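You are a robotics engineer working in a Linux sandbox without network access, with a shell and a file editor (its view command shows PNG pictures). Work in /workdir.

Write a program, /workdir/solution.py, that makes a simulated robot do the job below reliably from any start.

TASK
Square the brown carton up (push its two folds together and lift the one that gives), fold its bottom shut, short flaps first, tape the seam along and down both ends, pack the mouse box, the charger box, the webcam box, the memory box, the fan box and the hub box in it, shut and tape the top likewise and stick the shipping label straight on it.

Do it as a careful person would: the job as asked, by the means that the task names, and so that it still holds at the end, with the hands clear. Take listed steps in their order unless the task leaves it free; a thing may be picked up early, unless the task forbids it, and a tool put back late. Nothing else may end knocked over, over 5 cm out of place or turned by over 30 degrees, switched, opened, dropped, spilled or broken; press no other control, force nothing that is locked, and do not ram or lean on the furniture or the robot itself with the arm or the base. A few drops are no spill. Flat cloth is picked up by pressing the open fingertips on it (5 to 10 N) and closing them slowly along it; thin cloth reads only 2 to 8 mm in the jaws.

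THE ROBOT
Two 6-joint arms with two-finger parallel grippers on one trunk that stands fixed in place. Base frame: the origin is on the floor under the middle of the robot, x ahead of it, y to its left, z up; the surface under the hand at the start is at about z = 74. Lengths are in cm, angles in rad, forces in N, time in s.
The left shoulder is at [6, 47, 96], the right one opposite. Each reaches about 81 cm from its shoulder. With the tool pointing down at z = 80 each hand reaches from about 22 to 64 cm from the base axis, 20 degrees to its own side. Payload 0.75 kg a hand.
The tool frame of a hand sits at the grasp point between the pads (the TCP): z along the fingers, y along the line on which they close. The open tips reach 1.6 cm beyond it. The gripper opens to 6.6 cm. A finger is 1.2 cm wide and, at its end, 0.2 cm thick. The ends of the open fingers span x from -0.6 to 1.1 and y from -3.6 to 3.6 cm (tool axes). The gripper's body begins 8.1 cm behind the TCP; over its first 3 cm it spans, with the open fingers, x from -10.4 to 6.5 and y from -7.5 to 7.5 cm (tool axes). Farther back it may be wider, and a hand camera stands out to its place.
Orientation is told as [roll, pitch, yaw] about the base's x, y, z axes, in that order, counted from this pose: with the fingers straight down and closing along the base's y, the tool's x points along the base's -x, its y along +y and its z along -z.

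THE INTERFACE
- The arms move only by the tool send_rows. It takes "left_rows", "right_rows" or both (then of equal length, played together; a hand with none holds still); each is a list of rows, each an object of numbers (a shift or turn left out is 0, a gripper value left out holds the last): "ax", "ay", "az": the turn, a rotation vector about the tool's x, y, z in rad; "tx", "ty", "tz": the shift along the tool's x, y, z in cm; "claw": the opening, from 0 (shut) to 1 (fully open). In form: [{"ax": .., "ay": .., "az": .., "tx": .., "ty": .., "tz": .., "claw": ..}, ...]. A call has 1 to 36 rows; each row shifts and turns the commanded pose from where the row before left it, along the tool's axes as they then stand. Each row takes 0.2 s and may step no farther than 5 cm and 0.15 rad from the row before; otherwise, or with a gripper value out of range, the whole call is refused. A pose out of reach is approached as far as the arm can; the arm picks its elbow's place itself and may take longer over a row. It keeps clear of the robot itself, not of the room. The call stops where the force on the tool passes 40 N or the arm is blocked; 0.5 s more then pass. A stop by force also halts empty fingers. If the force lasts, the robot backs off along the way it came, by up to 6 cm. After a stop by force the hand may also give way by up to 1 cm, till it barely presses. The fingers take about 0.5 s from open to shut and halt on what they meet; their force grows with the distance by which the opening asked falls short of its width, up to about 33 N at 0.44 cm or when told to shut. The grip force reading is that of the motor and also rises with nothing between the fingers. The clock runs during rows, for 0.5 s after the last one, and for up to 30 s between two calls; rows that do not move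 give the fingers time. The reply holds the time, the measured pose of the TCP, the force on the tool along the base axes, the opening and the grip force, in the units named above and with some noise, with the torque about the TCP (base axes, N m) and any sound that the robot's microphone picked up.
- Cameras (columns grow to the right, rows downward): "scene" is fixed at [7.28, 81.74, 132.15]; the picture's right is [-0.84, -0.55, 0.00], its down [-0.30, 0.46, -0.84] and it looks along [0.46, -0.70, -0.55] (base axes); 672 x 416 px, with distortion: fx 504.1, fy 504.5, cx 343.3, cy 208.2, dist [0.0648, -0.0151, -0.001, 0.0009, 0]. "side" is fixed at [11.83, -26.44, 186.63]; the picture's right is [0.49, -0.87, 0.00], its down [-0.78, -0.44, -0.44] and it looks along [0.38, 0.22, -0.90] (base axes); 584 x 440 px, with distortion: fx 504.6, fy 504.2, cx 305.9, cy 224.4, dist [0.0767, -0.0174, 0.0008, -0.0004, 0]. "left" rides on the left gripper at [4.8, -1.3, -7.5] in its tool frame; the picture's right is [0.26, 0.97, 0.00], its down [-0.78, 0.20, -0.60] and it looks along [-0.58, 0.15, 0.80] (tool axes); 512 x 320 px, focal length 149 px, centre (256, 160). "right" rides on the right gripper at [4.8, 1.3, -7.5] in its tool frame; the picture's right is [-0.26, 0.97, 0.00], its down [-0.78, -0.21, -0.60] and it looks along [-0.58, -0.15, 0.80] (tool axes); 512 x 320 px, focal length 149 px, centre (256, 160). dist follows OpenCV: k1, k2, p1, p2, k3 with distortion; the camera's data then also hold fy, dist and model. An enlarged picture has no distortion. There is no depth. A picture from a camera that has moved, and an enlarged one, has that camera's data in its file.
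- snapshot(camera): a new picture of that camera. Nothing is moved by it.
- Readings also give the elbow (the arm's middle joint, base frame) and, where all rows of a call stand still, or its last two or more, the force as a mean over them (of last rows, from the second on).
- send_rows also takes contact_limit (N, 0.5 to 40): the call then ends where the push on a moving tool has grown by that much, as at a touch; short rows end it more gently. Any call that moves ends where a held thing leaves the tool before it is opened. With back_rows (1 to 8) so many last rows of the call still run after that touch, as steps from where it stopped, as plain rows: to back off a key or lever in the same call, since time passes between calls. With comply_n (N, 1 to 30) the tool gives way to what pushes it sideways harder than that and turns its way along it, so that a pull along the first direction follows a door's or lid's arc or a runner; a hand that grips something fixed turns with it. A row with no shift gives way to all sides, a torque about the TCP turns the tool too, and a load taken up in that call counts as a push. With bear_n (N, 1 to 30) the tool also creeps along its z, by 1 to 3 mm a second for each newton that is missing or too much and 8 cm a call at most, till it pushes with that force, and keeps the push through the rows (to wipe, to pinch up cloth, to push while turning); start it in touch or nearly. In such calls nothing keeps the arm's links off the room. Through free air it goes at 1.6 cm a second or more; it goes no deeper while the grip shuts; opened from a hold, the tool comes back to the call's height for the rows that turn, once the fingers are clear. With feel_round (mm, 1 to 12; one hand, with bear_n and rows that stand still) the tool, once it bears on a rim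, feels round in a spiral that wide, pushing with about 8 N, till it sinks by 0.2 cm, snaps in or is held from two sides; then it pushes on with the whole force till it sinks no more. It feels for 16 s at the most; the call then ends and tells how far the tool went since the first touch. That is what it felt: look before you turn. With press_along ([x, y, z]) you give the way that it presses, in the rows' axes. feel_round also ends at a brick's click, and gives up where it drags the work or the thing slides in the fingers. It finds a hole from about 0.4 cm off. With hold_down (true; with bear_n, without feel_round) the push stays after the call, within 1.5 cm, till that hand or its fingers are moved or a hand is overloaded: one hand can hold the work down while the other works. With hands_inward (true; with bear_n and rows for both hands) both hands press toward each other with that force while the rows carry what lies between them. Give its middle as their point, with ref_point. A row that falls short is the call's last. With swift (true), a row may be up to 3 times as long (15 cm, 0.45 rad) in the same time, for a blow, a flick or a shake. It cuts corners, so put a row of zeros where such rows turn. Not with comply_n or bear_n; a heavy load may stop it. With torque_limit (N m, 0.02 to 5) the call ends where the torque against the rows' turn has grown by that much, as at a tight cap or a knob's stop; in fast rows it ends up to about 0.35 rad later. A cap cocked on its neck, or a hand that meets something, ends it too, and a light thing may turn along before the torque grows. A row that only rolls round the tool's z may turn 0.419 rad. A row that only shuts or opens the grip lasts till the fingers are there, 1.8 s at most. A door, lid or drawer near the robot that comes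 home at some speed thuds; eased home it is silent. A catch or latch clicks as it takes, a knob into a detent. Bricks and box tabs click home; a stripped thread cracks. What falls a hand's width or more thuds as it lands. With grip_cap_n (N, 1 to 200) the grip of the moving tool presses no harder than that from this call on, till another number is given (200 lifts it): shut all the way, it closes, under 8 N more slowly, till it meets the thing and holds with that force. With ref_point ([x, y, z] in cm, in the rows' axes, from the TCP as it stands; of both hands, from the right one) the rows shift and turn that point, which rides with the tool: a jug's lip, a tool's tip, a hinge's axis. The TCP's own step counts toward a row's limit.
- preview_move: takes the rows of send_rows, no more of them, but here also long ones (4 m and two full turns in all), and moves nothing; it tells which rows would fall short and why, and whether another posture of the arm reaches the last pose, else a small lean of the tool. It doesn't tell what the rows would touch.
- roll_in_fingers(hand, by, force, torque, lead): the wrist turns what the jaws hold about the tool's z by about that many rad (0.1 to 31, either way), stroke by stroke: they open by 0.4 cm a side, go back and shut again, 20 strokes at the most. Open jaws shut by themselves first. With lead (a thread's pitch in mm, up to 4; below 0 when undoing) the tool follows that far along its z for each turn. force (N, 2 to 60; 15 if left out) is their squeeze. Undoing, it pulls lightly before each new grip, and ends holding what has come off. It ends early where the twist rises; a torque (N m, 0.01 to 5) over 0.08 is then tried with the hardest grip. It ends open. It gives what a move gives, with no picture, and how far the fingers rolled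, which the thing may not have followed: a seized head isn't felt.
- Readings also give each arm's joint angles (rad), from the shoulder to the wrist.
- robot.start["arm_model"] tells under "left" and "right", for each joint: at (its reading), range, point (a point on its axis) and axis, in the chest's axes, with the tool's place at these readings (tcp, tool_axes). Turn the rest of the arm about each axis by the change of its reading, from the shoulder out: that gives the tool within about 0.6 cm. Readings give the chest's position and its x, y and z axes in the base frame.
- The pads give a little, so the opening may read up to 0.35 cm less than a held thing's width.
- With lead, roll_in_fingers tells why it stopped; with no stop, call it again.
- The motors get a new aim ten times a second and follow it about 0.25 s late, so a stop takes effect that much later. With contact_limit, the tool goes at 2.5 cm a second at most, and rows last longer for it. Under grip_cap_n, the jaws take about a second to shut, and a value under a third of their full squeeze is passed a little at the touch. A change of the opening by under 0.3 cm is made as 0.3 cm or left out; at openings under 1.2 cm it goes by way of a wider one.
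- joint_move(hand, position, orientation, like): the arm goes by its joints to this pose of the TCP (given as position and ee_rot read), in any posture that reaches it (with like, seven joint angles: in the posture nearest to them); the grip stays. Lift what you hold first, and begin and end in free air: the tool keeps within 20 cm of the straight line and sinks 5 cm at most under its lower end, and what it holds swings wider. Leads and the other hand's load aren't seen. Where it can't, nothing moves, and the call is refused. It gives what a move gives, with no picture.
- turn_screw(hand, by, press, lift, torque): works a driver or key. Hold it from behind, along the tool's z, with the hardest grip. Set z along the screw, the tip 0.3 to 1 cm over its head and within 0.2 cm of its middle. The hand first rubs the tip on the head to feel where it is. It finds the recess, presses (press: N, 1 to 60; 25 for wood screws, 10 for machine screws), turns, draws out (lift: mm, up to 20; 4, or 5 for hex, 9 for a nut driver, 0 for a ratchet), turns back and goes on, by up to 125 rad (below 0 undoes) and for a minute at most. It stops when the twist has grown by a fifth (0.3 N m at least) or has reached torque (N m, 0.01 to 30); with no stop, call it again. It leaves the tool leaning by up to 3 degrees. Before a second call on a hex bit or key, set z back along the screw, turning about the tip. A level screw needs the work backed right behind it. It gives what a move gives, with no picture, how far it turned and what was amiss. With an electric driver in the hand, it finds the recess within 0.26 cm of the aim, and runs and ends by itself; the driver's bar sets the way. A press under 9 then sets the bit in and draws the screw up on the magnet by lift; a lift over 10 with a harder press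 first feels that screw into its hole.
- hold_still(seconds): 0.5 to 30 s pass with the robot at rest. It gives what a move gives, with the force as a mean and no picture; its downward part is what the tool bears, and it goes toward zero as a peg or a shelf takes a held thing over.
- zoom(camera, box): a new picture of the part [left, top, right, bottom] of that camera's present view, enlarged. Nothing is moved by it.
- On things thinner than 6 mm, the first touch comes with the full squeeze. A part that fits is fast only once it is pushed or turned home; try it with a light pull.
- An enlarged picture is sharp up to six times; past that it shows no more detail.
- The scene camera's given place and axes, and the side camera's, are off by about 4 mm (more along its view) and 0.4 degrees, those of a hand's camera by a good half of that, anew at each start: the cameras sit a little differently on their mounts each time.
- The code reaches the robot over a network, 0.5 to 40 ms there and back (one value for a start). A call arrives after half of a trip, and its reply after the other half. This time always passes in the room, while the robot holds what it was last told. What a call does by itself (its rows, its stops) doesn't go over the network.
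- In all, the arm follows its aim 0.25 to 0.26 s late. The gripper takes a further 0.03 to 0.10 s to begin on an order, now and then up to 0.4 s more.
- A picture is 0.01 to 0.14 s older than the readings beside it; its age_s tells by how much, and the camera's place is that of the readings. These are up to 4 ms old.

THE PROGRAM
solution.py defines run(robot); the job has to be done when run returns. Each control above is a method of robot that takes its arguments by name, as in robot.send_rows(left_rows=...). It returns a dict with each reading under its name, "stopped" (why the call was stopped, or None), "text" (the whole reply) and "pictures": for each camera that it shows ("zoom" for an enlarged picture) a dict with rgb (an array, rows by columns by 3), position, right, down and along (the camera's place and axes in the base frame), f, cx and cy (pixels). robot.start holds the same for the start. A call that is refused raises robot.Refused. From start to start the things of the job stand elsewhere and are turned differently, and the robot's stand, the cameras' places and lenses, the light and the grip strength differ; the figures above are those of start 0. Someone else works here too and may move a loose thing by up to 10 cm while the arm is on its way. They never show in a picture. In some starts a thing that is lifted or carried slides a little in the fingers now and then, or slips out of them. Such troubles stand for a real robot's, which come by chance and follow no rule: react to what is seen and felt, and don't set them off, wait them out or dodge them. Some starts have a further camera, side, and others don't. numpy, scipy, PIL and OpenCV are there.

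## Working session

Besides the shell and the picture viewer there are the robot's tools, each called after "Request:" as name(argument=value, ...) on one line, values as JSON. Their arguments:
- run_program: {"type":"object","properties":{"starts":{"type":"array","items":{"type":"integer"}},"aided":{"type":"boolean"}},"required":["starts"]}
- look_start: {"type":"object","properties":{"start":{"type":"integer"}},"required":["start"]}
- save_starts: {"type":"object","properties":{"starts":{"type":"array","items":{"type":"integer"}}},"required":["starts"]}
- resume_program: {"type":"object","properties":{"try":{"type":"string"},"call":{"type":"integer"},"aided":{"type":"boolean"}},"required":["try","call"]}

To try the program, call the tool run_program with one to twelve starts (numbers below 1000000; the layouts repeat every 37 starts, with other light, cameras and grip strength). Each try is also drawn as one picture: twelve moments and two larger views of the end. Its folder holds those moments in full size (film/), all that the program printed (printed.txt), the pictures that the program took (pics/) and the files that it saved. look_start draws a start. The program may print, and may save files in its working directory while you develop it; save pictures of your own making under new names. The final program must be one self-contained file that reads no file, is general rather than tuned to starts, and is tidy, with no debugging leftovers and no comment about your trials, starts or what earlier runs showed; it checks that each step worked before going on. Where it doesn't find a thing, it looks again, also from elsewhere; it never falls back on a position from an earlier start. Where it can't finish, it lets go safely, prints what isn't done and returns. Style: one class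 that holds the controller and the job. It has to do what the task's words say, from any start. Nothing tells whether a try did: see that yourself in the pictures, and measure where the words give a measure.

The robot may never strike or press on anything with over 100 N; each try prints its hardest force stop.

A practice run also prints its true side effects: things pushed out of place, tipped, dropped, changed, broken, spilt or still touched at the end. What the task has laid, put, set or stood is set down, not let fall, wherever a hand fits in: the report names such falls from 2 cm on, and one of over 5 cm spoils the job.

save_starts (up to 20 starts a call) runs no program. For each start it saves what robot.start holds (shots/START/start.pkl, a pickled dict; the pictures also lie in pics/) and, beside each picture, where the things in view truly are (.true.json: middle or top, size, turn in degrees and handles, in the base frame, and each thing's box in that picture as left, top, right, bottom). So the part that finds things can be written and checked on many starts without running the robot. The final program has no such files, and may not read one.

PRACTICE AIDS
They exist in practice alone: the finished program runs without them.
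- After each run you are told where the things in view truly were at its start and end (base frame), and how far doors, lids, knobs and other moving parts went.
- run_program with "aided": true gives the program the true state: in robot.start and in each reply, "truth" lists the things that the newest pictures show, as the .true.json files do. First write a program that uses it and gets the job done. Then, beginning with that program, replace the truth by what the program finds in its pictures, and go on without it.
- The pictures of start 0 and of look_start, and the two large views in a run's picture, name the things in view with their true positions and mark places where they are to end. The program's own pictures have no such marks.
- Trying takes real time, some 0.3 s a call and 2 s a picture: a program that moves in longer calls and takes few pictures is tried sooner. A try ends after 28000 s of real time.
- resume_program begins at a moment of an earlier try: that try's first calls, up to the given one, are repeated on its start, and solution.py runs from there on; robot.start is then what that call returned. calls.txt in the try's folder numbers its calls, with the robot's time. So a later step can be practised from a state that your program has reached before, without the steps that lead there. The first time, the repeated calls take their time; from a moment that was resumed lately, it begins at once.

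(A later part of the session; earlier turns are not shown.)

```bash
cd /workdir && cat p/g_job.py | sed -n 420,893p
```

```text
    def close_long_flaps(self):
        """Folds the long flaps down from both sides; the left hand stays across the seam."""
        runs = {}
        for hand, side in SIDE.items():
            if self.things['carton'].angles[3:].max() < -.5:
                runs[hand] = [shifted(at_long_edge(side, -90), 3 * side * ACROSS + rise * UP) for rise in (9, 0)]
                runs[hand] += [at_long_edge(side, angle) for angle in range(-90, 1, 15)]
            else:
                runs[hand] = [shifted(folding_long_flap(side, 0), vec(0, out * side, rise))
                              for out, rise in ((4, 8), (1.5, .5))]
            runs[hand] += [folding_long_flap(side, angle) for angle in (5, 15, 30, 45, 60, 75, 90)]
        frame = self.hover('carton', runs, 0)
        self.move({hand: run[1:2] for hand, run in runs.items()}, 10, frame)
        self.settle(*HANDS)
        self.move({hand: run[2:] for hand, run in runs.items()}, 4.5, frame)
        self.things['carton'].angles[1:] = SQUARE
        frame = self.find('carton', HANDS).pose
        self.move({RIGHT: runs[RIGHT][-1:]}, 3, frame)
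        self.move({LEFT: [behind_long_flap(1, 90, radius, -.3) for radius in (7.2, 9.2)]}, 3, frame)
        self.move({LEFT: [behind_long_flap(1, 90, 9.2, down) for down in (.3, 2.3)],
                   RIGHT: [behind_long_flap(-1, 90, radius, down) for radius, down in ((4.3, -.6), (3, -2))]}, 3, frame)
        self.move({RIGHT: [behind_long_flap(-1, 90, -7.5, -8)]}, 15, frame)
        if not self.tape_on_seam:
            self.check_seam()

    def check_seam(self):
        """Makes sure that the right hand sees the dark line where the long flaps meet."""
        place, axes = self.find('carton', [RIGHT], [0]).pose
        points = place + grid(LID * UP, 9.5, 4, .1)[:, ::10] @ axes.T
        for view in self.look(place + LID * UP, 16, [RIGHT], fixed=False):
            seen = in_sight(view, points.reshape(-1, 3)).reshape(points.shape[:2]).all(0)
            shades = sample(view.shades.mean(2), project(view, points))
            darkness = cv2.morphologyEx(shades, cv2.MORPH_BLACKHAT, np.ones((15, 1), 'u1')).max(0)
            if seen.any() and np.median(darkness[seen]) < .1:
                raise RuntimeError('the long flaps do not shut')

    def clamp_and_turn(self, start, end, height):
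        """Takes the carton between the fingertips of both hands and tips it a quarter turn toward the robot."""
        def both(*steps):
            return {hand: [clamping(side, *step) for step in steps] for hand, side in SIDE.items()}

        self.move(both((start, SQUARE, 2.5), (start, SQUARE, 1)))
        self.settle(*HANDS)
        self.move(both((start, SQUARE, -.6)), 3)
        self.move(both((at_height(start, height), SQUARE, -.6), (at_height(end, height), 0, -.6)), 8)
        self.move(both((end, 0, -.6)), 5)
        self.move(both((end, 0, 2)), 4)

    def turn_over(self):
        grip, crate = vec(2, 0, .7), at_height(self.packing_place, TABLE + REST_HEIGHT['crate'])
        steps = (grip + 10 * UP, SQUARE, 5), (grip, SQUARE, 0), (grip, 0, 0)
        runs = {hand: [clamping(side, *step) for step in steps] for hand, side in SIDE.items()}
        frame, self.carton_home = self.hover('carton', runs, 5.3), None
        halfway = at_height(crate - 2.5 * AHEAD, 87.2)
        self.clamp_and_turn(compose(frame, (grip, np.eye(3)))[0], halfway, 95)
        again = halfway + 3.9 * AHEAD
        self.move({hand: [clamping(side, again + rise * UP, roll, 2.5) for roll, rise in ((0, 3), (SQUARE, 3))]
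                   for hand, side in SIDE.items()})
        end = crate + vec(-2, 0, 3.3)
        self.clamp_and_turn(again, end, 92)
        self.move({hand: [clamping(side, end + 16 * UP, 0, 8)] for hand, side in SIDE.items()})
        self.things['carton'] = thing('crate', crate, 0, np.zeros(5))
        self.carton_home, self.tape_on_seam = self.things['carton'].pose, False
        self.find('carton', HANDS)

    def bend_flaps(self, pose_at, angles, seconds, leave):
        """Bends two opposite flaps of the open carton with both hands, and holds them till they have set."""
        runs = {hand: [shifted(pose_at(side, angles[0]), 7 * UP)] + [pose_at(side, angle) for angle in angles]
                for hand, side in SIDE.items()}
        frame = self.hover('carton', runs, 0)
        self.move({hand: run[1:2] for hand, run in runs.items()}, 12, frame)
        self.settle(*HANDS)
        self.move({hand: run[2:] for hand, run in runs.items()}, 6, frame)
        self.wait(seconds)
        self.move({hand: [pose_at(side, angle) for angle in leave] + [shifted(pose_at(side, leave[-1] * .75), 8 * UP)]
                   for hand, side in SIDE.items()}, 8, frame)

    def spread_long_flaps(self):
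        self.bend_flaps(inside_long_flap, np.linspace(15, -150, 12), 4, (-110, -85, -60))
        self.things['carton'].angles[3:] = -SQUARE
        if self.find('carton', HANDS, [3, 4]).angles[3:].max() > np.radians(-70):
            raise RuntimeError('a long flap does not stay out')

    def fold_top_short_flaps(self):
        for push in 150, 154:
            self.bend_flaps(at_short_middle, np.linspace(-15, push, 9), 18, (85, 60))
            self.things['carton'].angles[1:3] = np.radians(87)
            if self.find('carton', HANDS, [1, 2]).angles[1:3].min() > np.radians(82):
                return
        raise RuntimeError('a short flap does not stay down')

    def shove_to_tape_place(self):
        self.park(RIGHT)
        frame = self.hover('carton', {LEFT: [shifted(shoving(12), 12 * UP), shoving(12), shoving(-10)]}, FULL_OPENING)
        end = vec(frame[0][0], self.tape_place[1], frame[0][2]), np.eye(3)
        self.move({LEFT: [shoving(12), shoving(1)]}, 10, frame)
        self.settle(LEFT)
        self.move({LEFT: [compose(frame, shoving(0)), compose(end, shoving(0))]}, 4)
        self.move({LEFT: [shoving(12), shifted(shoving(12), 12 * UP)]}, 10, end)
        self.things['carton'].pose, self.carton_home = end, (at_height(self.tape_place, end[0][2]), end[1])
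        self.find('carton', [LEFT])

    # ------------------------------------------------------------ tape and label

    def hanging_place(self):
        return compose((self.tape_place + vec(0, -20, 93), np.eye(3)), rolling(9, 0, 10))

    def rearing_way(self, homes, order):
        """The way of the held gun up from its place (order 1) or down to it (-1).

        It is the one that has most room and does not overtax the shoulder, at the first place that has any.
        """
        others, at_handle = np.vstack([PLATFORM, self.solids('gun')]), inverse(self.arm[RIGHT].grasp)
        points = np.vstack([lattice(shape('gun', ())[0], 3), hand_points(at_handle, 2)])

        def way_along(home, swing, length, angle):
            """From that swing on, it swings no more than the wrist needs."""
            way, pull = [home], -length * mix(AHEAD, ACROSS, angle)
            for share, rise in (.2, 0), (.4, 0), (.6, 0), (.8, 0), (1, 0), (1, 4), (1, 9):
                for swing in np.arange(swing, 2, .1):
                    pose = compose(home, reared(share * pull + rise * UP, 1.1 * share + .015 * rise, swing))
                    if backward(RIGHT, compose(pose, at_handle), self.error[RIGHT], margin=.1) is not None:
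                        break
                way.append(pose)
            return way + [self.hanging_place()]

        def merit(way):
            tools = [compose(pose, at_handle) for pose in way]
            if not self.track(RIGHT, filled(tools[::order]), self.arm[RIGHT].wish):
                return -99
            levers = [norm((np.array([place - WRIST_TO_TOOL * axes[:, 2], place]) - SHOULDER[RIGHT])[:, :2])
                      for place, axes in tools]
            room = min(gap_between(place + points @ axes.T, others) for place, axes in filled(way)[2:])
            return min(room, 2) - .3 * max(0, np.max(np.dot(levers, (1.53, .85))) - 125)

        for home in homes:
            pulls = itertools.product((0, -.15, -.3), (14, 18, 22, 26, 30), (0, .15, -.15, .3, .45))
            way = max((way_along(home, *pull) for pull in pulls), key=merit)
            if merit(way) > -99:
                return way[::order]
        raise RuntimeError('there is no way for the tape gun')

    def grip_gun(self, load):
        left_at = self.things['gun'].pose
        frame = self.close_in(RIGHT, 'gun', AT_HANDLE, ROUND_HANDLE, 5)
        if norm(frame[0] - left_at[0]) > 2.5:
            self.gun_home = frame
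        self.move({RIGHT: [AT_HANDLE]}, 6, frame)
        self.settle(RIGHT, within=.3)
        self.grip(RIGHT, 0)
        self.handle_width = self.width(RIGHT)
        if abs(self.handle_width - 2.1) > .3:
            raise RuntimeError('the tape gun is not in the fingers')
        self.hold(RIGHT, 'gun', load)

    def let_go_of_gun(self, pose):
        self.release(RIGHT, ROUND_HANDLE)
        self.things['gun'].pose = pose
        self.move({RIGHT: [shifted(self.aim(RIGHT), 12 * UP)]})
        self.find('gun', [RIGHT])

    def slide_gun_home(self):
        for _ in range(3):
            if apart(self.things['gun'].pose, self.gun_home) < 1:
                return
            self.grip_gun(0)
            self.move_gun([self.gun_home], 4)
            self.let_go_of_gun(self.gun_home)
        if apart(self.things['gun'].pose, self.gun_home) > 2:
            raise RuntimeError('the tape gun does not come to its place')

    def take_gun(self):
        """Takes the gun by its handle and rears it up, so that it hangs from the fingers."""
        self.grip_gun(4.4)
        self.move_gun(self.rearing_way([self.things['gun'].pose], 1)[1:], 8)

    def move_gun(self, poses, speed, frame=(np.zeros(3), np.eye(3))):
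        self.move({RIGHT: [self.holding(RIGHT, pose) for pose in poses]}, speed, frame)

    def gauge_gun(self, side=-1):
        """Looks how the gun sits.

        It has twisted away from the end that it last pressed on, by as much as the jaws have opened.
        """
        arm = self.arm[RIGHT]
        twist = np.interp(self.width(RIGHT) - self.handle_width, (0, .23, .45, .7, 1.1),
                          np.radians((0, 10, 17, 24, 32)))
        arm.grasp = compose((0 * UP, turn(UP * (-side * twist - heading(-arm.grasp[1][:, 0])))), arm.grasp)
        self.things['gun'].pose = compose(self.at(RIGHT), arm.grasp)
        self.gauge(RIGHT, vec(1, .15, .5, .04, .12, .04))

    def put_gun_back(self):
        """Lays the gun down at its place, or a little short of that if it has slid too far in the fingers."""
        self.move_gun([self.hanging_place()], 10)
        self.gauge_gun()
        way = self.rearing_way([compose(self.gun_home, (-short * AHEAD, np.eye(3))) for short in (0, 2, 4)], -1)
        self.move_gun(way, 8)
        self.let_go_of_gun(way[-1])

    def roll(self, speed, *steps):
        """Moves the hanging gun along the seam, as little askew as the wrist allows."""
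        frame = self.things['carton'].pose
        for skew in np.arange(.05, .5, .02):
            tools = [self.holding(RIGHT, compose(frame, rolling(*step, skew))) for step in steps]
            margin = np.interp(skew, (.05, .09, .2), (.13, .07, .03))
            to_spare = backward(RIGHT, tools[-1], self.error[RIGHT], self.arm[RIGHT].wish, margin) is not None
            if to_spare and self.track(RIGHT, filled([self.aim(RIGHT)] + tools)[1:], self.arm[RIGHT].wish):
                break
        self.move({RIGHT: tools}, speed)

    def roller_height(self):
        return compose(self.things['gun'].pose, (ROLLER, np.eye(3)))[0][2] - self.things['carton'].pose[0][2] - LID

    def feel_roller(self):
        """While the roller bears on the lid, learns how far the gun has slid through the fingers."""
        arm = self.arm[RIGHT]
        arm.grasp = compose(arm.grasp, ((self.roller_height() - 1.2) * AHEAD, np.eye(3)))

    def tape_end(self, side, tilt, torque):
        """Rolls the tape up the far end (side 1) or down the near one.

        A straight grip gives way before the roller presses enough, so the hand turns on till the handle jams in it.
        """
        heights = [-4.6, -1.25] if side > 0 else [-1.25, -4.85]
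        self.roll(6, (13.3 * side, -3.3 - .8 * side, tilt))
        self.settle(RIGHT, within=.35)
        free, inward = self.aim(RIGHT), -side * self.things['carton'].pose[1][:, 0]
        rest, twist = self.reading['right_torque'][1], 0
        self.move({RIGHT: [shifted(free, 1.4 * inward)]}, 5)
        for _ in range(3):
            rise = (self.aim(RIGHT)[0] - free[0]) * UP
            while (lacking := torque - side * (rest - self.reading['right_torque'][1])) > .06:
                twist += np.clip(.2 * lacking, .035, .15)
                if twist > .65:
                    raise RuntimeError('the roller finds no hold on the end of the carton')
                pressed = shifted(free, rise + (1.4 + twist) * inward)
                self.move({RIGHT: [compose(pressed, (0 * UP, turn(UP * side * twist)))]}, 5)
            self.gauge_gun(side)
            for height in heights:
                way = height - self.roller_height()
                self.move({RIGHT: [shifted(self.aim(RIGHT), (way + np.clip(way, -.2, .2)) * UP)]}, 1.2)
            if len(re.findall(r'\brip\b', self.reading['text'])) >= 2:
                break
            heights, torque = [height + .2 * np.sign(height + 2.5) for height in heights], torque + .1
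        self.move({RIGHT: [lifted(free, self.aim(RIGHT)[0][2] + 2.5 - side)]}, 6)
        self.gauge_gun(side)

    def check_tape(self):
        """Makes sure that the seam and both ends are more orange than the card beside them.

        The tape glares in some views, so the best view of each place counts.
        """
        frame, solids = self.things['carton'].pose, self.solids()
        path = [((side * 11.4, 0, LID - down), side * AHEAD) for side in (1, -1) for down in (1.2, 2.7, 4.3)]
        path += [((along, 0, LID + .1), UP) for along in np.linspace(-9, 9, 11)]
        middles, normals = np.transpose(path, (1, 0, 2)) @ frame[1].T
        points = frame[0] + middles[:, None] + np.outer((-1.2, 1.2, -5, 5), frame[1][:, 1])
        self.park(LEFT)
        far, near = ([(side * out, across, LID + rise) for out in (23, 19) for across in (-8, -12, -16)
                      for rise in (4, 8, 12, 16)]
                     for side in (1, -1))
        above = [(along, across, LID + rise) for rise in (16, 20) for across in (-13, -9) for along in (0, -5)]
        views = [view for eyes, point, radius in ((far, points[1], 8), (above, points[11], 13), (near, points[4], 8))
                 for view in self.peer(RIGHT, frame[0] + np.dot(eyes, frame[1].T), point.mean(0), radius)]
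        self.park(RIGHT)
        excess = np.full(len(path), -9.)
        for view in views + self.look(frame[0] + LID * UP, 14):
            seen = in_sight(view, (points + .3 * normals[:, None]).reshape(-1, 3), solids).reshape(-1, 4)
            seen &= (unit(view.pose[0] - points) * normals[:, None]).sum(2) > .2
            saturation = np.ma.array(sample(balanced(view)[1], project(view, points)), mask=~seen)
            excess = np.maximum(excess, (saturation[:, :2].mean(1) - saturation[:, 2:].mean(1)).filled(-9))
        far_end, near_end, seam = excess[1:3].max(), excess[4:6].max(), np.median(excess[6:])
        if min(excess[excess > -9].min(initial=1), far_end, near_end, seam) < .05:
            raise RuntimeError('the tape does not run all along the seam and down both ends')

    def tape_seam(self):
        """Runs the tape up the far end, along the seam and down the near end."""
        self.close_long_flaps()
        self.take_gun()
        self.roll(10, (13.3, 3, 10))
        self.gauge_gun()
        frame = self.find('carton').pose
        self.tape_end(1, 8, 1.1)
        self.roll(5, (13, 3, 10), (10, 3, 10))
        self.roll(2.5, (10, -.3, 10))
        self.feel_roller()
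        self.roll(3, (10, -.6, 10), (5, -.6, 10))
        self.tape_on_seam = True
        self.move({LEFT: [leaning(1, vec(-2, across, LID + rise))
                          for across, rise in ((-1.3, 1.5), (5.5, 1.5), (5.5, -2))]}, 7, frame)
        self.roll(4, (-10.7, -.6, 10))
        self.feel_roller()
        self.roll(3, (-11, 1.5, 10), (-14, 1.5, 15))
        self.roll(8, (-14, .5, 35))
        self.tape_end(-1, 60, .87)
        self.roll(6, (-16, -2, 40), (-17, 9, 20))
        self.move({LEFT: [leaning(1, vec(-2, 16, LID + 8))]}, 15, frame)
        self.move_gun([shifted(rolling(-8, 12, -40), -16 * ACROSS)], 15, frame)
        self.put_gun_back()
        self.slide_gun_home()
        self.find('carton')
        self.check_tape()

    def take_label(self):
        """Takes the label by its free end and draws it off, with the hand swung so that it can go on to the carton."""
        feeder = self.things['feeder'].pose
        onward = compose(inverse(feeder), self.things['carton'].pose)

        def way(swing):
            laying = [compose(onward, at_label(point, swing)) for point in LAYING]
            return [at_label(point, swing) for point in PEELING] + laying

        def merit(swing):
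            run = [compose(feeder, pose) for pose in way(swing)]
            room = gap_between(hand_points(run[1], 3), np.vstack([PLATFORM, self.solids('feeder')]))
            return min(1.5, room) + min(1, 4 * min(self.leeway(RIGHT, run)))

        self.park(LEFT)
        swing = max((-.5, .5, -.25, .25, -.75, .75, 0), key=merit)
        peel = way(swing)[:len(PEELING)]
        feeder = self.hover('feeder', {RIGHT: way(swing)}, 3)
        self.move({RIGHT: peel[1:2]}, 10, feeder)
        self.settle(RIGHT)
        self.move({RIGHT: peel[2:3]}, 5, feeder)
        self.settle(RIGHT, within=.15)
        self.grip(RIGHT, 0)
        self.label_swing = swing
        self.move({RIGHT: peel[3:]}, 3, feeder)

    def peel_label(self):
        if self.label_swing is None:
            self.take_label()
        left_behind = self.spot('feeder', self.things['feeder'], self.look(self.things['feeder'].pose[0], 12))
        if left_behind and left_behind.colour > .45:
            self.label_swing = None
            raise RuntimeError('the label is still on its feeder')

    def lay_label(self):
        """Lays the label beside the tape from its far edge on; the left hand holds it while the right one lets go."""
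        frame = self.find('carton').pose
        lay = [at_label(point, self.label_swing) for point in LAYING]
        hold = [leaning(1, LABEL_EDGE + vec(-2.5, 1, rise), .7) for rise in (7, 2, -.8)]
        direct = filled([self.aim(RIGHT)] + [compose(frame, pose) for pose in lay])
        if not self.track(RIGHT, direct, self.arm[RIGHT].wish):
            self.approach(RIGHT, lay, frame)
        self.move({RIGHT: lay[:2]}, 10, frame)
        self.settle(RIGHT, within=.15)
        self.move({RIGHT: lay[2:]}, 3, frame)
        self.approach(LEFT, hold, frame, 0)
        self.move({LEFT: hold[1:]}, 5, frame)
        self.grip(RIGHT, 1.3)
        self.move({RIGHT: [shifted(lay[-1], way) for way in (vec(-3, 0, .3), vec(-5, 0, 8))]}, 4, frame)
        self.move({LEFT: hold[:1]}, 8, frame)
        self.park(LEFT)

    def press_label(self):
        dabs = [fingertips(LABEL_EDGE + vec(along, 0, rise), mix(-UP, AHEAD, .5), -AHEAD)
                for along in np.linspace(-.7, -10.7, 9) for rise in (1, -.5, 1)]
        frame = self.hover('carton', {RIGHT: [shifted(dabs[0], 4 * UP)] + dabs}, 4)
        self.move({RIGHT: dabs[:1]}, 8, frame)
        self.move({RIGHT: dabs[1:]}, 3, frame)
        self.move({RIGHT: [shifted(dabs[-1], 6 * UP)]}, 8, frame)
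        self.park(RIGHT)
        place, axes = compose(self.find('carton').pose, (LABEL_EDGE - LABEL[0] / 2 * AHEAD, np.eye(3)))
        label = self.spot('label', thing('label', place, axes=axes), self.look(place, 11))
        if not label or norm(turn_of(label.pose[1] @ axes.T)) > .15:
            raise RuntimeError('the label does not lie straight on the carton')

    # ------------------------------------------------------------ the whole job

    def steps(self):
        return [('find the things', self.survey),
                ('make room', self.make_room),
                ('square the carton up', self.square_up),
                ('stand it up', self.stand_up),
                ('fold the short bottom flaps', self.fold_bottom_short_flaps),
                ('shut and tape the bottom', self.tape_seam),
                ('turn the carton over', self.turn_over),
                ('spread its long flaps', self.spread_long_flaps),
                *((f'pack the {name} box', functools.partial(self.pack, name)) for name in PACKING),
                ('fold the short top flaps', self.fold_top_short_flaps),
                ('push the carton to the tape gun', self.shove_to_tape_place),
                ('shut and tape the top', self.tape_seam),
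                ('peel the label off', self.peel_label),
                ('lay it on the carton', self.lay_label),
                ('press it down', self.press_label),
                ('take the hands away', functools.partial(self.park, *HANDS))]

    def back_off(self, hand):
        """Stops pressing on what the hand may touch, and draws it back: along its fingers if it can, then upward."""
        if norm(self.lag(hand)) > .6:
            self.move({hand: [shifted(self.aim(hand), min(2 * norm(self.lag(hand)), 4) * unit(self.lag(hand)))]}, 6)
        for rise in 0, 4:
            pose = self.aim(hand)
            for way in rise * UP - 5 * pose[1][:, 2], 3 * UP - 3 * pose[1][:, 2], 5 * UP:
                if self.track(hand, straight(pose, shifted(pose, way), 4), self.arm[hand].wish):
                    self.move({hand: [shifted(pose, way)]}, 6)
                    break

    def free_hand(self, hand):
        """Puts down what the hand holds, or looks where it has fallen, and draws the hand back."""
        name, width = self.arm[hand].held, self.width(hand)
        if name == 'gun' and width > 1.5:
            self.back_off(hand)
            return self.put_gun_back()
        if name in BOXES and width > 1.5:
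            self.back_off(hand)
            return self.set_box_down(hand)
        if name == 'carton' and width > .1:
            lowest = corners(solids_of(self.things[name]))[..., 2].min()
            self.move({hand: [shifted(self.aim(hand), (TABLE - lowest) * UP)]}, 4)
        if name or width > .1:
            self.release(hand, min(FULL_OPENING, width + 1.5))
        self.back_off(hand)
        if name not in (None, 'carton'):
            self.find_fallen(name, hand)

    def fetch_carton(self):
        """Slides a carton that has been pushed aside back to its place, if one of its flaps can be taken."""
        carton, home = self.things['carton'], self.carton_home
        others = np.vstack([TABLE_TOP, PLATFORM, self.solids('carton')])
        for lean, index, hand, flip in itertools.product((0, .45, -.45, .85, -.85), range(1, 5), HANDS, (1, -1)):
            clear, grasp = (round_flap(index, carton.angles, lean, flip, back) for back in (6, 0))
            run = [clear, grasp] + [compose(inverse(carton.pose), compose(home, pose)) for pose in (grasp, clear)]
            poses = [compose(carton.pose, pose) for pose in run]
            points = np.array([hand_points(pose, 3) for pose in poses])
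            room = min(gap_between(np.vstack(points), others), gap_between(np.vstack(points[:2]), solids_of(carton)))
            if room > .6 and self.posture(hand, poses) is not None:
                frame = self.hover('carton', {hand: run}, 3)
                self.move({hand: [grasp]}, 4, frame)
                self.grip_flap(hand)
                self.move({hand: [self.holding(hand, home)]}, 4)
                self.let_go_of_flap(hand)
                self.find('carton', [hand], [index])
                return self.park(hand)

    def recover(self):
        """Takes the hands away and looks at the carton anew; long flaps that are not taped have sprung up."""
        for hand in LEFT, RIGHT:
            self.free_hand(hand)
        self.park(*HANDS)
        if 'carton' not in self.things:
            return
        carton = self.things['carton']
        if not self.tape_on_seam:
            carton.angles[3:] = np.minimum(carton.angles[3:], .7)
        loose = [0] if carton.kind == 'lying' else () if self.tape_on_seam else range(1, 5)
        place, axes = self.find('carton', loose=loose).pose
        if self.carton_home and (norm(place - self.carton_home[0]) > 2.5 or not -.06 < heading(axes[:, 0]) < .09):
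            self.fetch_carton()
        for name in [name for name, item in self.things.items() if upset(item) and not self.in_carton(name)]:
            self.lay_flat(name)

    def attempt(self, *actions):
        """Whether the actions went through."""
        try:
            for action in actions:
                action()
        except Exception as trouble:
            print('Trouble:', trouble)
            return False
        return True

    def work(self):
        steps = self.steps()
        for done, (_, step) in enumerate(steps):
            if not self.attempt(step) and not any(self.attempt(self.recover, step) for _ in range(RETRIES)):
                self.attempt(self.recover)
                return print('Not done:', '; '.join(title for title, _ in steps[done:]))


def run(robot):
    Packer(robot).work()
```

```bash
cd /workdir && cat p/e_arms.py
```

```text
# ---------------------------------------------------------------- the robot at work

TABLE_TOP = np.array([block((10, -90, 70), (110, 90, TABLE))])
BACKDROP = np.array([block((72, -90, TABLE), (110, 90, 130))])
CARRYING_HEIGHT = 93.
RETRIES = 5


def finger_points(opening):
    return np.array([(x * (.6 + .29 * back), side * (opening / 2 + outer * (.25 + .27 * back)), TIP - back)
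                     for back in (0, 1.2, 2.5, 4, 5.5, 7.1) for x in (-1, 0, 1) for side in (-1, 1)
                     for outer in (0, 1)])


BODY_POINTS = lattice(HAND_BODY, 3.8)


def hand_points(pose, opening):
    return pose[0] + np.vstack([finger_points(opening), BODY_POINTS]) @ pose[1].T


def gap_between(points, solids):
    return distances(points, solids).min(initial=99)


def steps_needed(start, end, speed):
    turned = norm(turn_of(end[1] @ start[1].T))
    return int(max(norm(end[0] - start[0]) / (.2 * speed), turned / min(.12, .012 * speed))) + 1


def straight(start, end, count):
    """Poses in even steps after the start, up to the end."""
    spin = turn_of(end[1] @ start[1].T)
    return [(start[0] + share * (end[0] - start[0]), turn(share * spin) @ start[1])
            for share in np.arange(1, count + 1) / count]


def filled(poses):
    return poses[:1] + [pose for start, end in zip(poses, poses[1:])
                        for pose in straight(start, end, steps_needed(start, end, 15))]


def apart(first, second):
    """How far two poses differ; a tenth of a radian counts as a centimetre."""
    return max(norm(first[0] - second[0]), 10 * norm(turn_of(first[1] @ second[1].T)))


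def lifted(pose, height):
    return at_height(pose[0], height), pose[1]


class Packer:
    """Keeps what is known of the arms, the cameras and the things, and does the job step by step."""

    def __init__(self, robot):
        self.robot, self.reading, self.cameras = robot, robot.start, robot.start['pictures']
        self.error = {camera: np.zeros(len(NO_ERROR) if camera in HANDS else 6) for camera in self.cameras}
        self.mount = {camera: view_of(camera, picture, None, None).told for camera, picture in self.cameras.items()}
        self.arm = {hand: SimpleNamespace(held=None, grasp=None, load=0., way=np.zeros(6)) for hand in HANDS}
        for hand in HANDS:
            self.mount[hand] = compose(inverse(forward(hand, self.joints(hand))[0]), self.mount[hand])
            self.take_over(hand)
        self.things, self.wood, self.tape_on_seam = {}, dict.fromkeys(self.cameras, 255 * WOOD), False
        self.wood_end = self.carton_home = self.gun_home = None
        self.taken_from = self.handle_width = self.label_swing = None
        self.flat_place = self.stand_place = self.tape_place = self.packing_place = None

    # ------------------------------------------------------------ moving

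    def joints(self, hand):
        return np.delete(self.reading[hand + '_joint angles'], 2) * MIRROR[hand]

    def width(self, hand):
        return self.reading[hand + '_width']

    def tool(self, hand, joints):
        return forward(hand, joints, self.error[hand])[0]

    def at(self, hand):
        return self.tool(hand, self.joints(hand))

    def aim(self, hand):
        return self.tool(hand, self.arm[hand].wish)

    def lag(self, hand):
        """How far the tool is kept from its aim."""
        return self.at(hand)[0] - self.aim(hand)[0]

    def take_over(self, hand):
        """Goes on from where the arm is."""
        arm = self.arm[hand]
        arm.wish, arm.bias, arm.synced = self.joints(hand), np.zeros(6), False
        arm.command = forward(hand, arm.wish)[0]

    def heed(self, reading):
        """Takes in the reply to a move."""
        self.reading = reading
        for hand, arm in self.arm.items():
            if arm.held:
                self.things[arm.held].pose = compose(self.at(hand), arm.grasp)
        if reading['stopped'] or 'out of reach' in reading['text']:
            for hand in HANDS:
                self.take_over(hand)
            raise RuntimeError(f"the arm stopped short ({reading['stopped'] or 'out of reach'})")

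    def sync(self, hand):
        """In free air, brings the arm by its joints to the commanded pose that is kept here."""
        arm = self.arm[hand]
        (place, axes), arm.synced = arm.command, False
        with contextlib.suppress(self.robot.Refused):
            self.heed(self.robot.joint_move(hand=hand, position=place.tolist(),
                                            like=np.insert(arm.wish * MIRROR[hand], 2, 0).tolist(),
                                            orientation=Rotation.from_matrix(axes @ DOWNWARD).as_euler('xyz').tolist()))
            arm.synced = True

    def row(self, hand, joints):
        """The row that brings the arm to these joint angles, for all its sag and friction."""
        arm = self.arm[hand]
        sag, friction = sag_and_friction(hand, joints, arm.load)
        arm.way = np.clip(arm.way + 4 * (joints - arm.wish) / friction, -1, 1)
        arm.bias, arm.wish = arm.bias * np.exp(-1.5 * np.abs(joints - arm.wish).max()), joints
        shift, axes = compose(inverse(arm.command), forward(hand, joints - sag + arm.way * friction + arm.bias)[0])
        spin = turn_of(axes)
        share = 1 / max(1, norm(shift) / 4.95, norm(spin) / .148)
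        arm.command = compose(arm.command, (share * shift, turn(share * spin)))
        return dict(zip(('tx', 'ty', 'tz', 'ax', 'ay', 'az'), (share * np.r_[shift, spin]).tolist()))

    def play(self, paths, opening=None):
        """Sends the arms along equally long lists of joint angles."""
        for start in range(0, max(map(len, paths.values())), 36):
            rows = {hand + '_rows': [self.row(hand, joints) for joints in path[start:start + 36]]
                    for hand, path in paths.items()}
            for hand_rows in rows.values() if opening is not None else ():
                hand_rows[0]['claw'] = float(np.clip(opening / FULL_OPENING, 0, 1))
            self.heed(self.robot.send_rows(**rows))

    def wait(self, seconds):
        self.reading = self.robot.hold_still(seconds=seconds)

    def grip(self, hand, opening):
        self.play({hand: [self.arm[hand].wish] * 4}, opening)

    def hold(self, hand, name, load=0.):
        arm = self.arm[hand]
        arm.held, arm.grasp, arm.load = name, compose(inverse(self.at(hand)), self.things[name].pose), load

    def release(self, hand, opening):
        self.arm[hand].held, self.arm[hand].load = None, 0.
        self.grip(hand, opening)

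    def holding(self, hand, pose):
        """The tool pose that gives the held thing this pose."""
        return compose(pose, inverse(self.arm[hand].grasp))

    def settle(self, *hands, within=.2):
        """In free air, trims the command till the tools are at their aims."""
        for _ in range(3):
            astray = [hand for hand in hands if norm(self.lag(hand)) > within
                      or norm(turn_of(self.at(hand)[1].T @ self.aim(hand)[1])) > .015]
            if not astray:
                return
            for hand in astray:
                if norm(self.lag(hand)) > 1.5:
                    raise RuntimeError(f'the {hand} hand is held up')
                arm = self.arm[hand]
                miss = arm.wish - self.joints(hand)
                miss *= np.abs(miss) > .0012
                way = np.where(miss, np.sign(miss), arm.way)
                caution = .3 * (way - arm.way) * sag_and_friction(hand, arm.wish, arm.load)[1]
                arm.bias, arm.way = arm.bias + miss.clip(-.03, .03) - caution, way
            self.play({hand: [self.arm[hand].wish] * 2 for hand in astray})

    def track(self, hand, poses, joints):
        """The joint angles for a run of close poses; None if the arm cannot follow it."""
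        path = [joints]
        for pose in poses:
            path.append(backward(hand, pose, self.error[hand], path[-1]))
            if path[-1] is None or np.abs(path[-1] - path[-2]).max() > .9:
                return None
        return path[1:]

    def posture(self, hand, poses):
        """Joint angles at the first pose from which the arm can go through them all; None if there are none."""
        first = backward(hand, poses[0], self.error[hand], margin=-9)
        if first is None:
            return None
        flipped = np.r_[first[:3], wrap(first[3] + np.pi), -first[4], wrap(first[5] + np.pi)]
        run = filled(poses)
        paths = filter(None, (self.track(hand, run, joints) for joints in (first, flipped)))
        return max(paths, key=lambda path: min(.09, np.min([path - LOWEST, HIGHEST - path])), default=[None])[0]

    def leeway(self, hand, poses):
        """The least bend of the wrist, and the least room of a joint from its stops, on the way through the poses.

        Both are far below zero if the arm cannot go there.
        """
        joints = self.posture(hand, poses)
        if joints is None:
            return -9, -9
        path = np.array(self.track(hand, filled(poses), joints))
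        return np.abs(path[:, 4]).min(), np.min([path - LOWEST, HIGHEST - path])

    def move(self, goals, speed=15., frame=(np.zeros(3), np.eye(3))):
        """Takes the tools through their lists of poses, in straight lines and in step."""
        runs = {hand: [self.aim(hand)] for hand in goals}
        for poses in zip(*goals.values()):
            ends = dict(zip(goals, (compose(frame, pose) for pose in poses)))
            count = max(steps_needed(runs[hand][-1], ends[hand], speed) for hand in goals)
            for hand in goals:
                runs[hand] += straight(runs[hand][-1], ends[hand], count)
        paths = {hand: self.track(hand, run[1:], self.arm[hand].wish) for hand, run in runs.items()}
        if None in paths.values():
            raise RuntimeError('a pose is out of reach')
        self.play(paths)

    def lower(self, hand, goal):
        """Whether the tool gets down to the goal; it goes in short steps, and no farther once it is held up."""
        for pose in straight(self.aim(hand), goal, int(norm(goal[0] - self.aim(hand)[0]) / 1.3) + 1):
            self.move({hand: [pose]}, 6)
            if self.lag(hand)[2] > 1.2:
                return False
        return True

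    def solids(self, *without):
        return np.vstack([NOTHING] + [solids_of(item) for name, item in self.things.items() if name not in without])

    def arm_solids(self, hand):
        return arm_solids(hand, self.joints(hand), self.error[hand], self.width(hand))

    def obstacles(self, hand):
        other = RIGHT if hand == LEFT else LEFT
        return np.vstack([TABLE_TOP, BACKDROP, PLATFORM, self.arm_solids(other), self.solids(self.arm[hand].held)])

    def joint_line(self, hand, start, end):
        """Joint angles in even steps that fit in rows."""
        count = int(np.abs(end - start).max() / .125) + 1
        while True:
            path = list(np.linspace(start, end, count + 1))
            poses = [self.tool(hand, joints) for joints in path]
            worst = max(max(norm(a[0] - b[0]) / 4.2, norm(turn_of(a[1].T @ b[1])) / .125)
                        for a, b in zip(poses, poses[1:]))
            if worst <= 1:
                return path[1:]
            count = int(count * worst) + 1

    def route(self, hand, goal):
        """Joint angles that lead to the goal, clear of all that is known."""
        arm, obstacles = self.arm[hand], self.obstacles(hand)
        carried = [lattice(placed(shape(self.things[arm.held].kind, ())[0], arm.grasp), 3)] if arm.held else []
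        local = np.vstack([finger_points(self.width(hand)), BODY_POINTS] + carried)

        def gaps(joints):
            (place, axes), elbow, wrist, _ = forward(hand, joints, self.error[hand])
            return np.minimum(distances(place + local @ axes.T, obstacles).min(1),
                              distances(np.linspace(elbow, wrist, 7), obstacles).min(1) - 5)

        def above(joints):
            pose = self.tool(hand, joints)
            inward = unit(at_height(SHOULDER[hand] - pose[0], 0))
            ways = 6 * UP, 14 * UP + 4 * inward, 24 * UP + 10 * inward, 8 * UP - 8 * pose[1][:, 2], 10 * UP - 3 * inward
            found = (backward(hand, shifted(pose, way), self.error[hand], joints) for way in ways)
            return [()] + [(tuple(joints),) for joints in found if joints is not None]

        @functools.lru_cache(None)
        def leg(start, end, margin):
            path = self.joint_line(hand, vec(*start), vec(*end))
            return path if all((gaps(joints) >= np.minimum(margin, least)).all() for joints in path) else None

        least = np.minimum(gaps(arm.wish), gaps(goal)) - .3
        middle, dice = (arm.wish + goal) / 2, np.random.default_rng(0)
        scattered = middle - vec(0, .4, 0, 0, 0, 0) + dice.normal(0, .4, (12, 6))
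        vias = [PARK * MIRROR[hand], *scattered.clip(LOWEST + .1, HIGHEST - .1)]
        routes = [(tuple(arm.wish), *out, *via, *back, tuple(goal)) for out, via, back in
                  itertools.product(above(arm.wish), [()] + [(tuple(via),) for via in vias], above(goal))]
        routes.sort(key=lambda stops: norm(np.diff(stops, axis=0) * (2, 2, 2, 1, 1, .5)).sum())
        for margin, stops in itertools.product((3, 1.3, .2), routes):
            if all(leg(*ends, margin) for ends in zip(stops, stops[1:])):
                return [joints for ends in zip(stops, stops[1:]) for joints in leg(*ends, margin)]
        raise RuntimeError('the arm finds no free way')

    def pass_straight_wrist(self, hand, path):
        """Rows steer the wrist badly while it is straight, so the arm goes by its joints there if it can."""
        before = copy.copy(self.arm[hand])
        for joints in path:
            self.row(hand, joints)
        self.sync(hand)
        if not self.arm[hand].synced:
            self.arm[hand] = before
            self.play({hand: path})
            if np.abs(self.joints(hand) - path[-1]).max() > .5:
                self.take_over(hand)
                raise RuntimeError('the arm does not get past its straight wrist')

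    def travel(self, hand, goal, opening=None):
        if np.abs(goal - self.arm[hand].wish).max() > 1e-3 or opening is not None:
            path = self.route(hand, goal) + [goal]
            for bent, part in itertools.groupby(path, lambda joints: joints is goal or abs(joints[4]) > .25):
                if bent:
                    self.play({hand: list(part)}, opening)
                else:
                    self.pass_straight_wrist(hand, list(part))
        if not self.arm[hand].synced:
            self.sync(hand)

    def approach(self, hand, poses, frame=(np.zeros(3), np.eye(3)), opening=None):
        """Travels to the first pose, in a posture from which the others can be followed."""
        goal = self.posture(hand, [compose(frame, pose) for pose in poses])
        if goal is None:
            raise RuntimeError('a pose is out of reach')
        self.travel(hand, goal, opening)

    def park(self, *hands):
        for hand in hands:
            self.travel(hand, PARK * MIRROR[hand])
```

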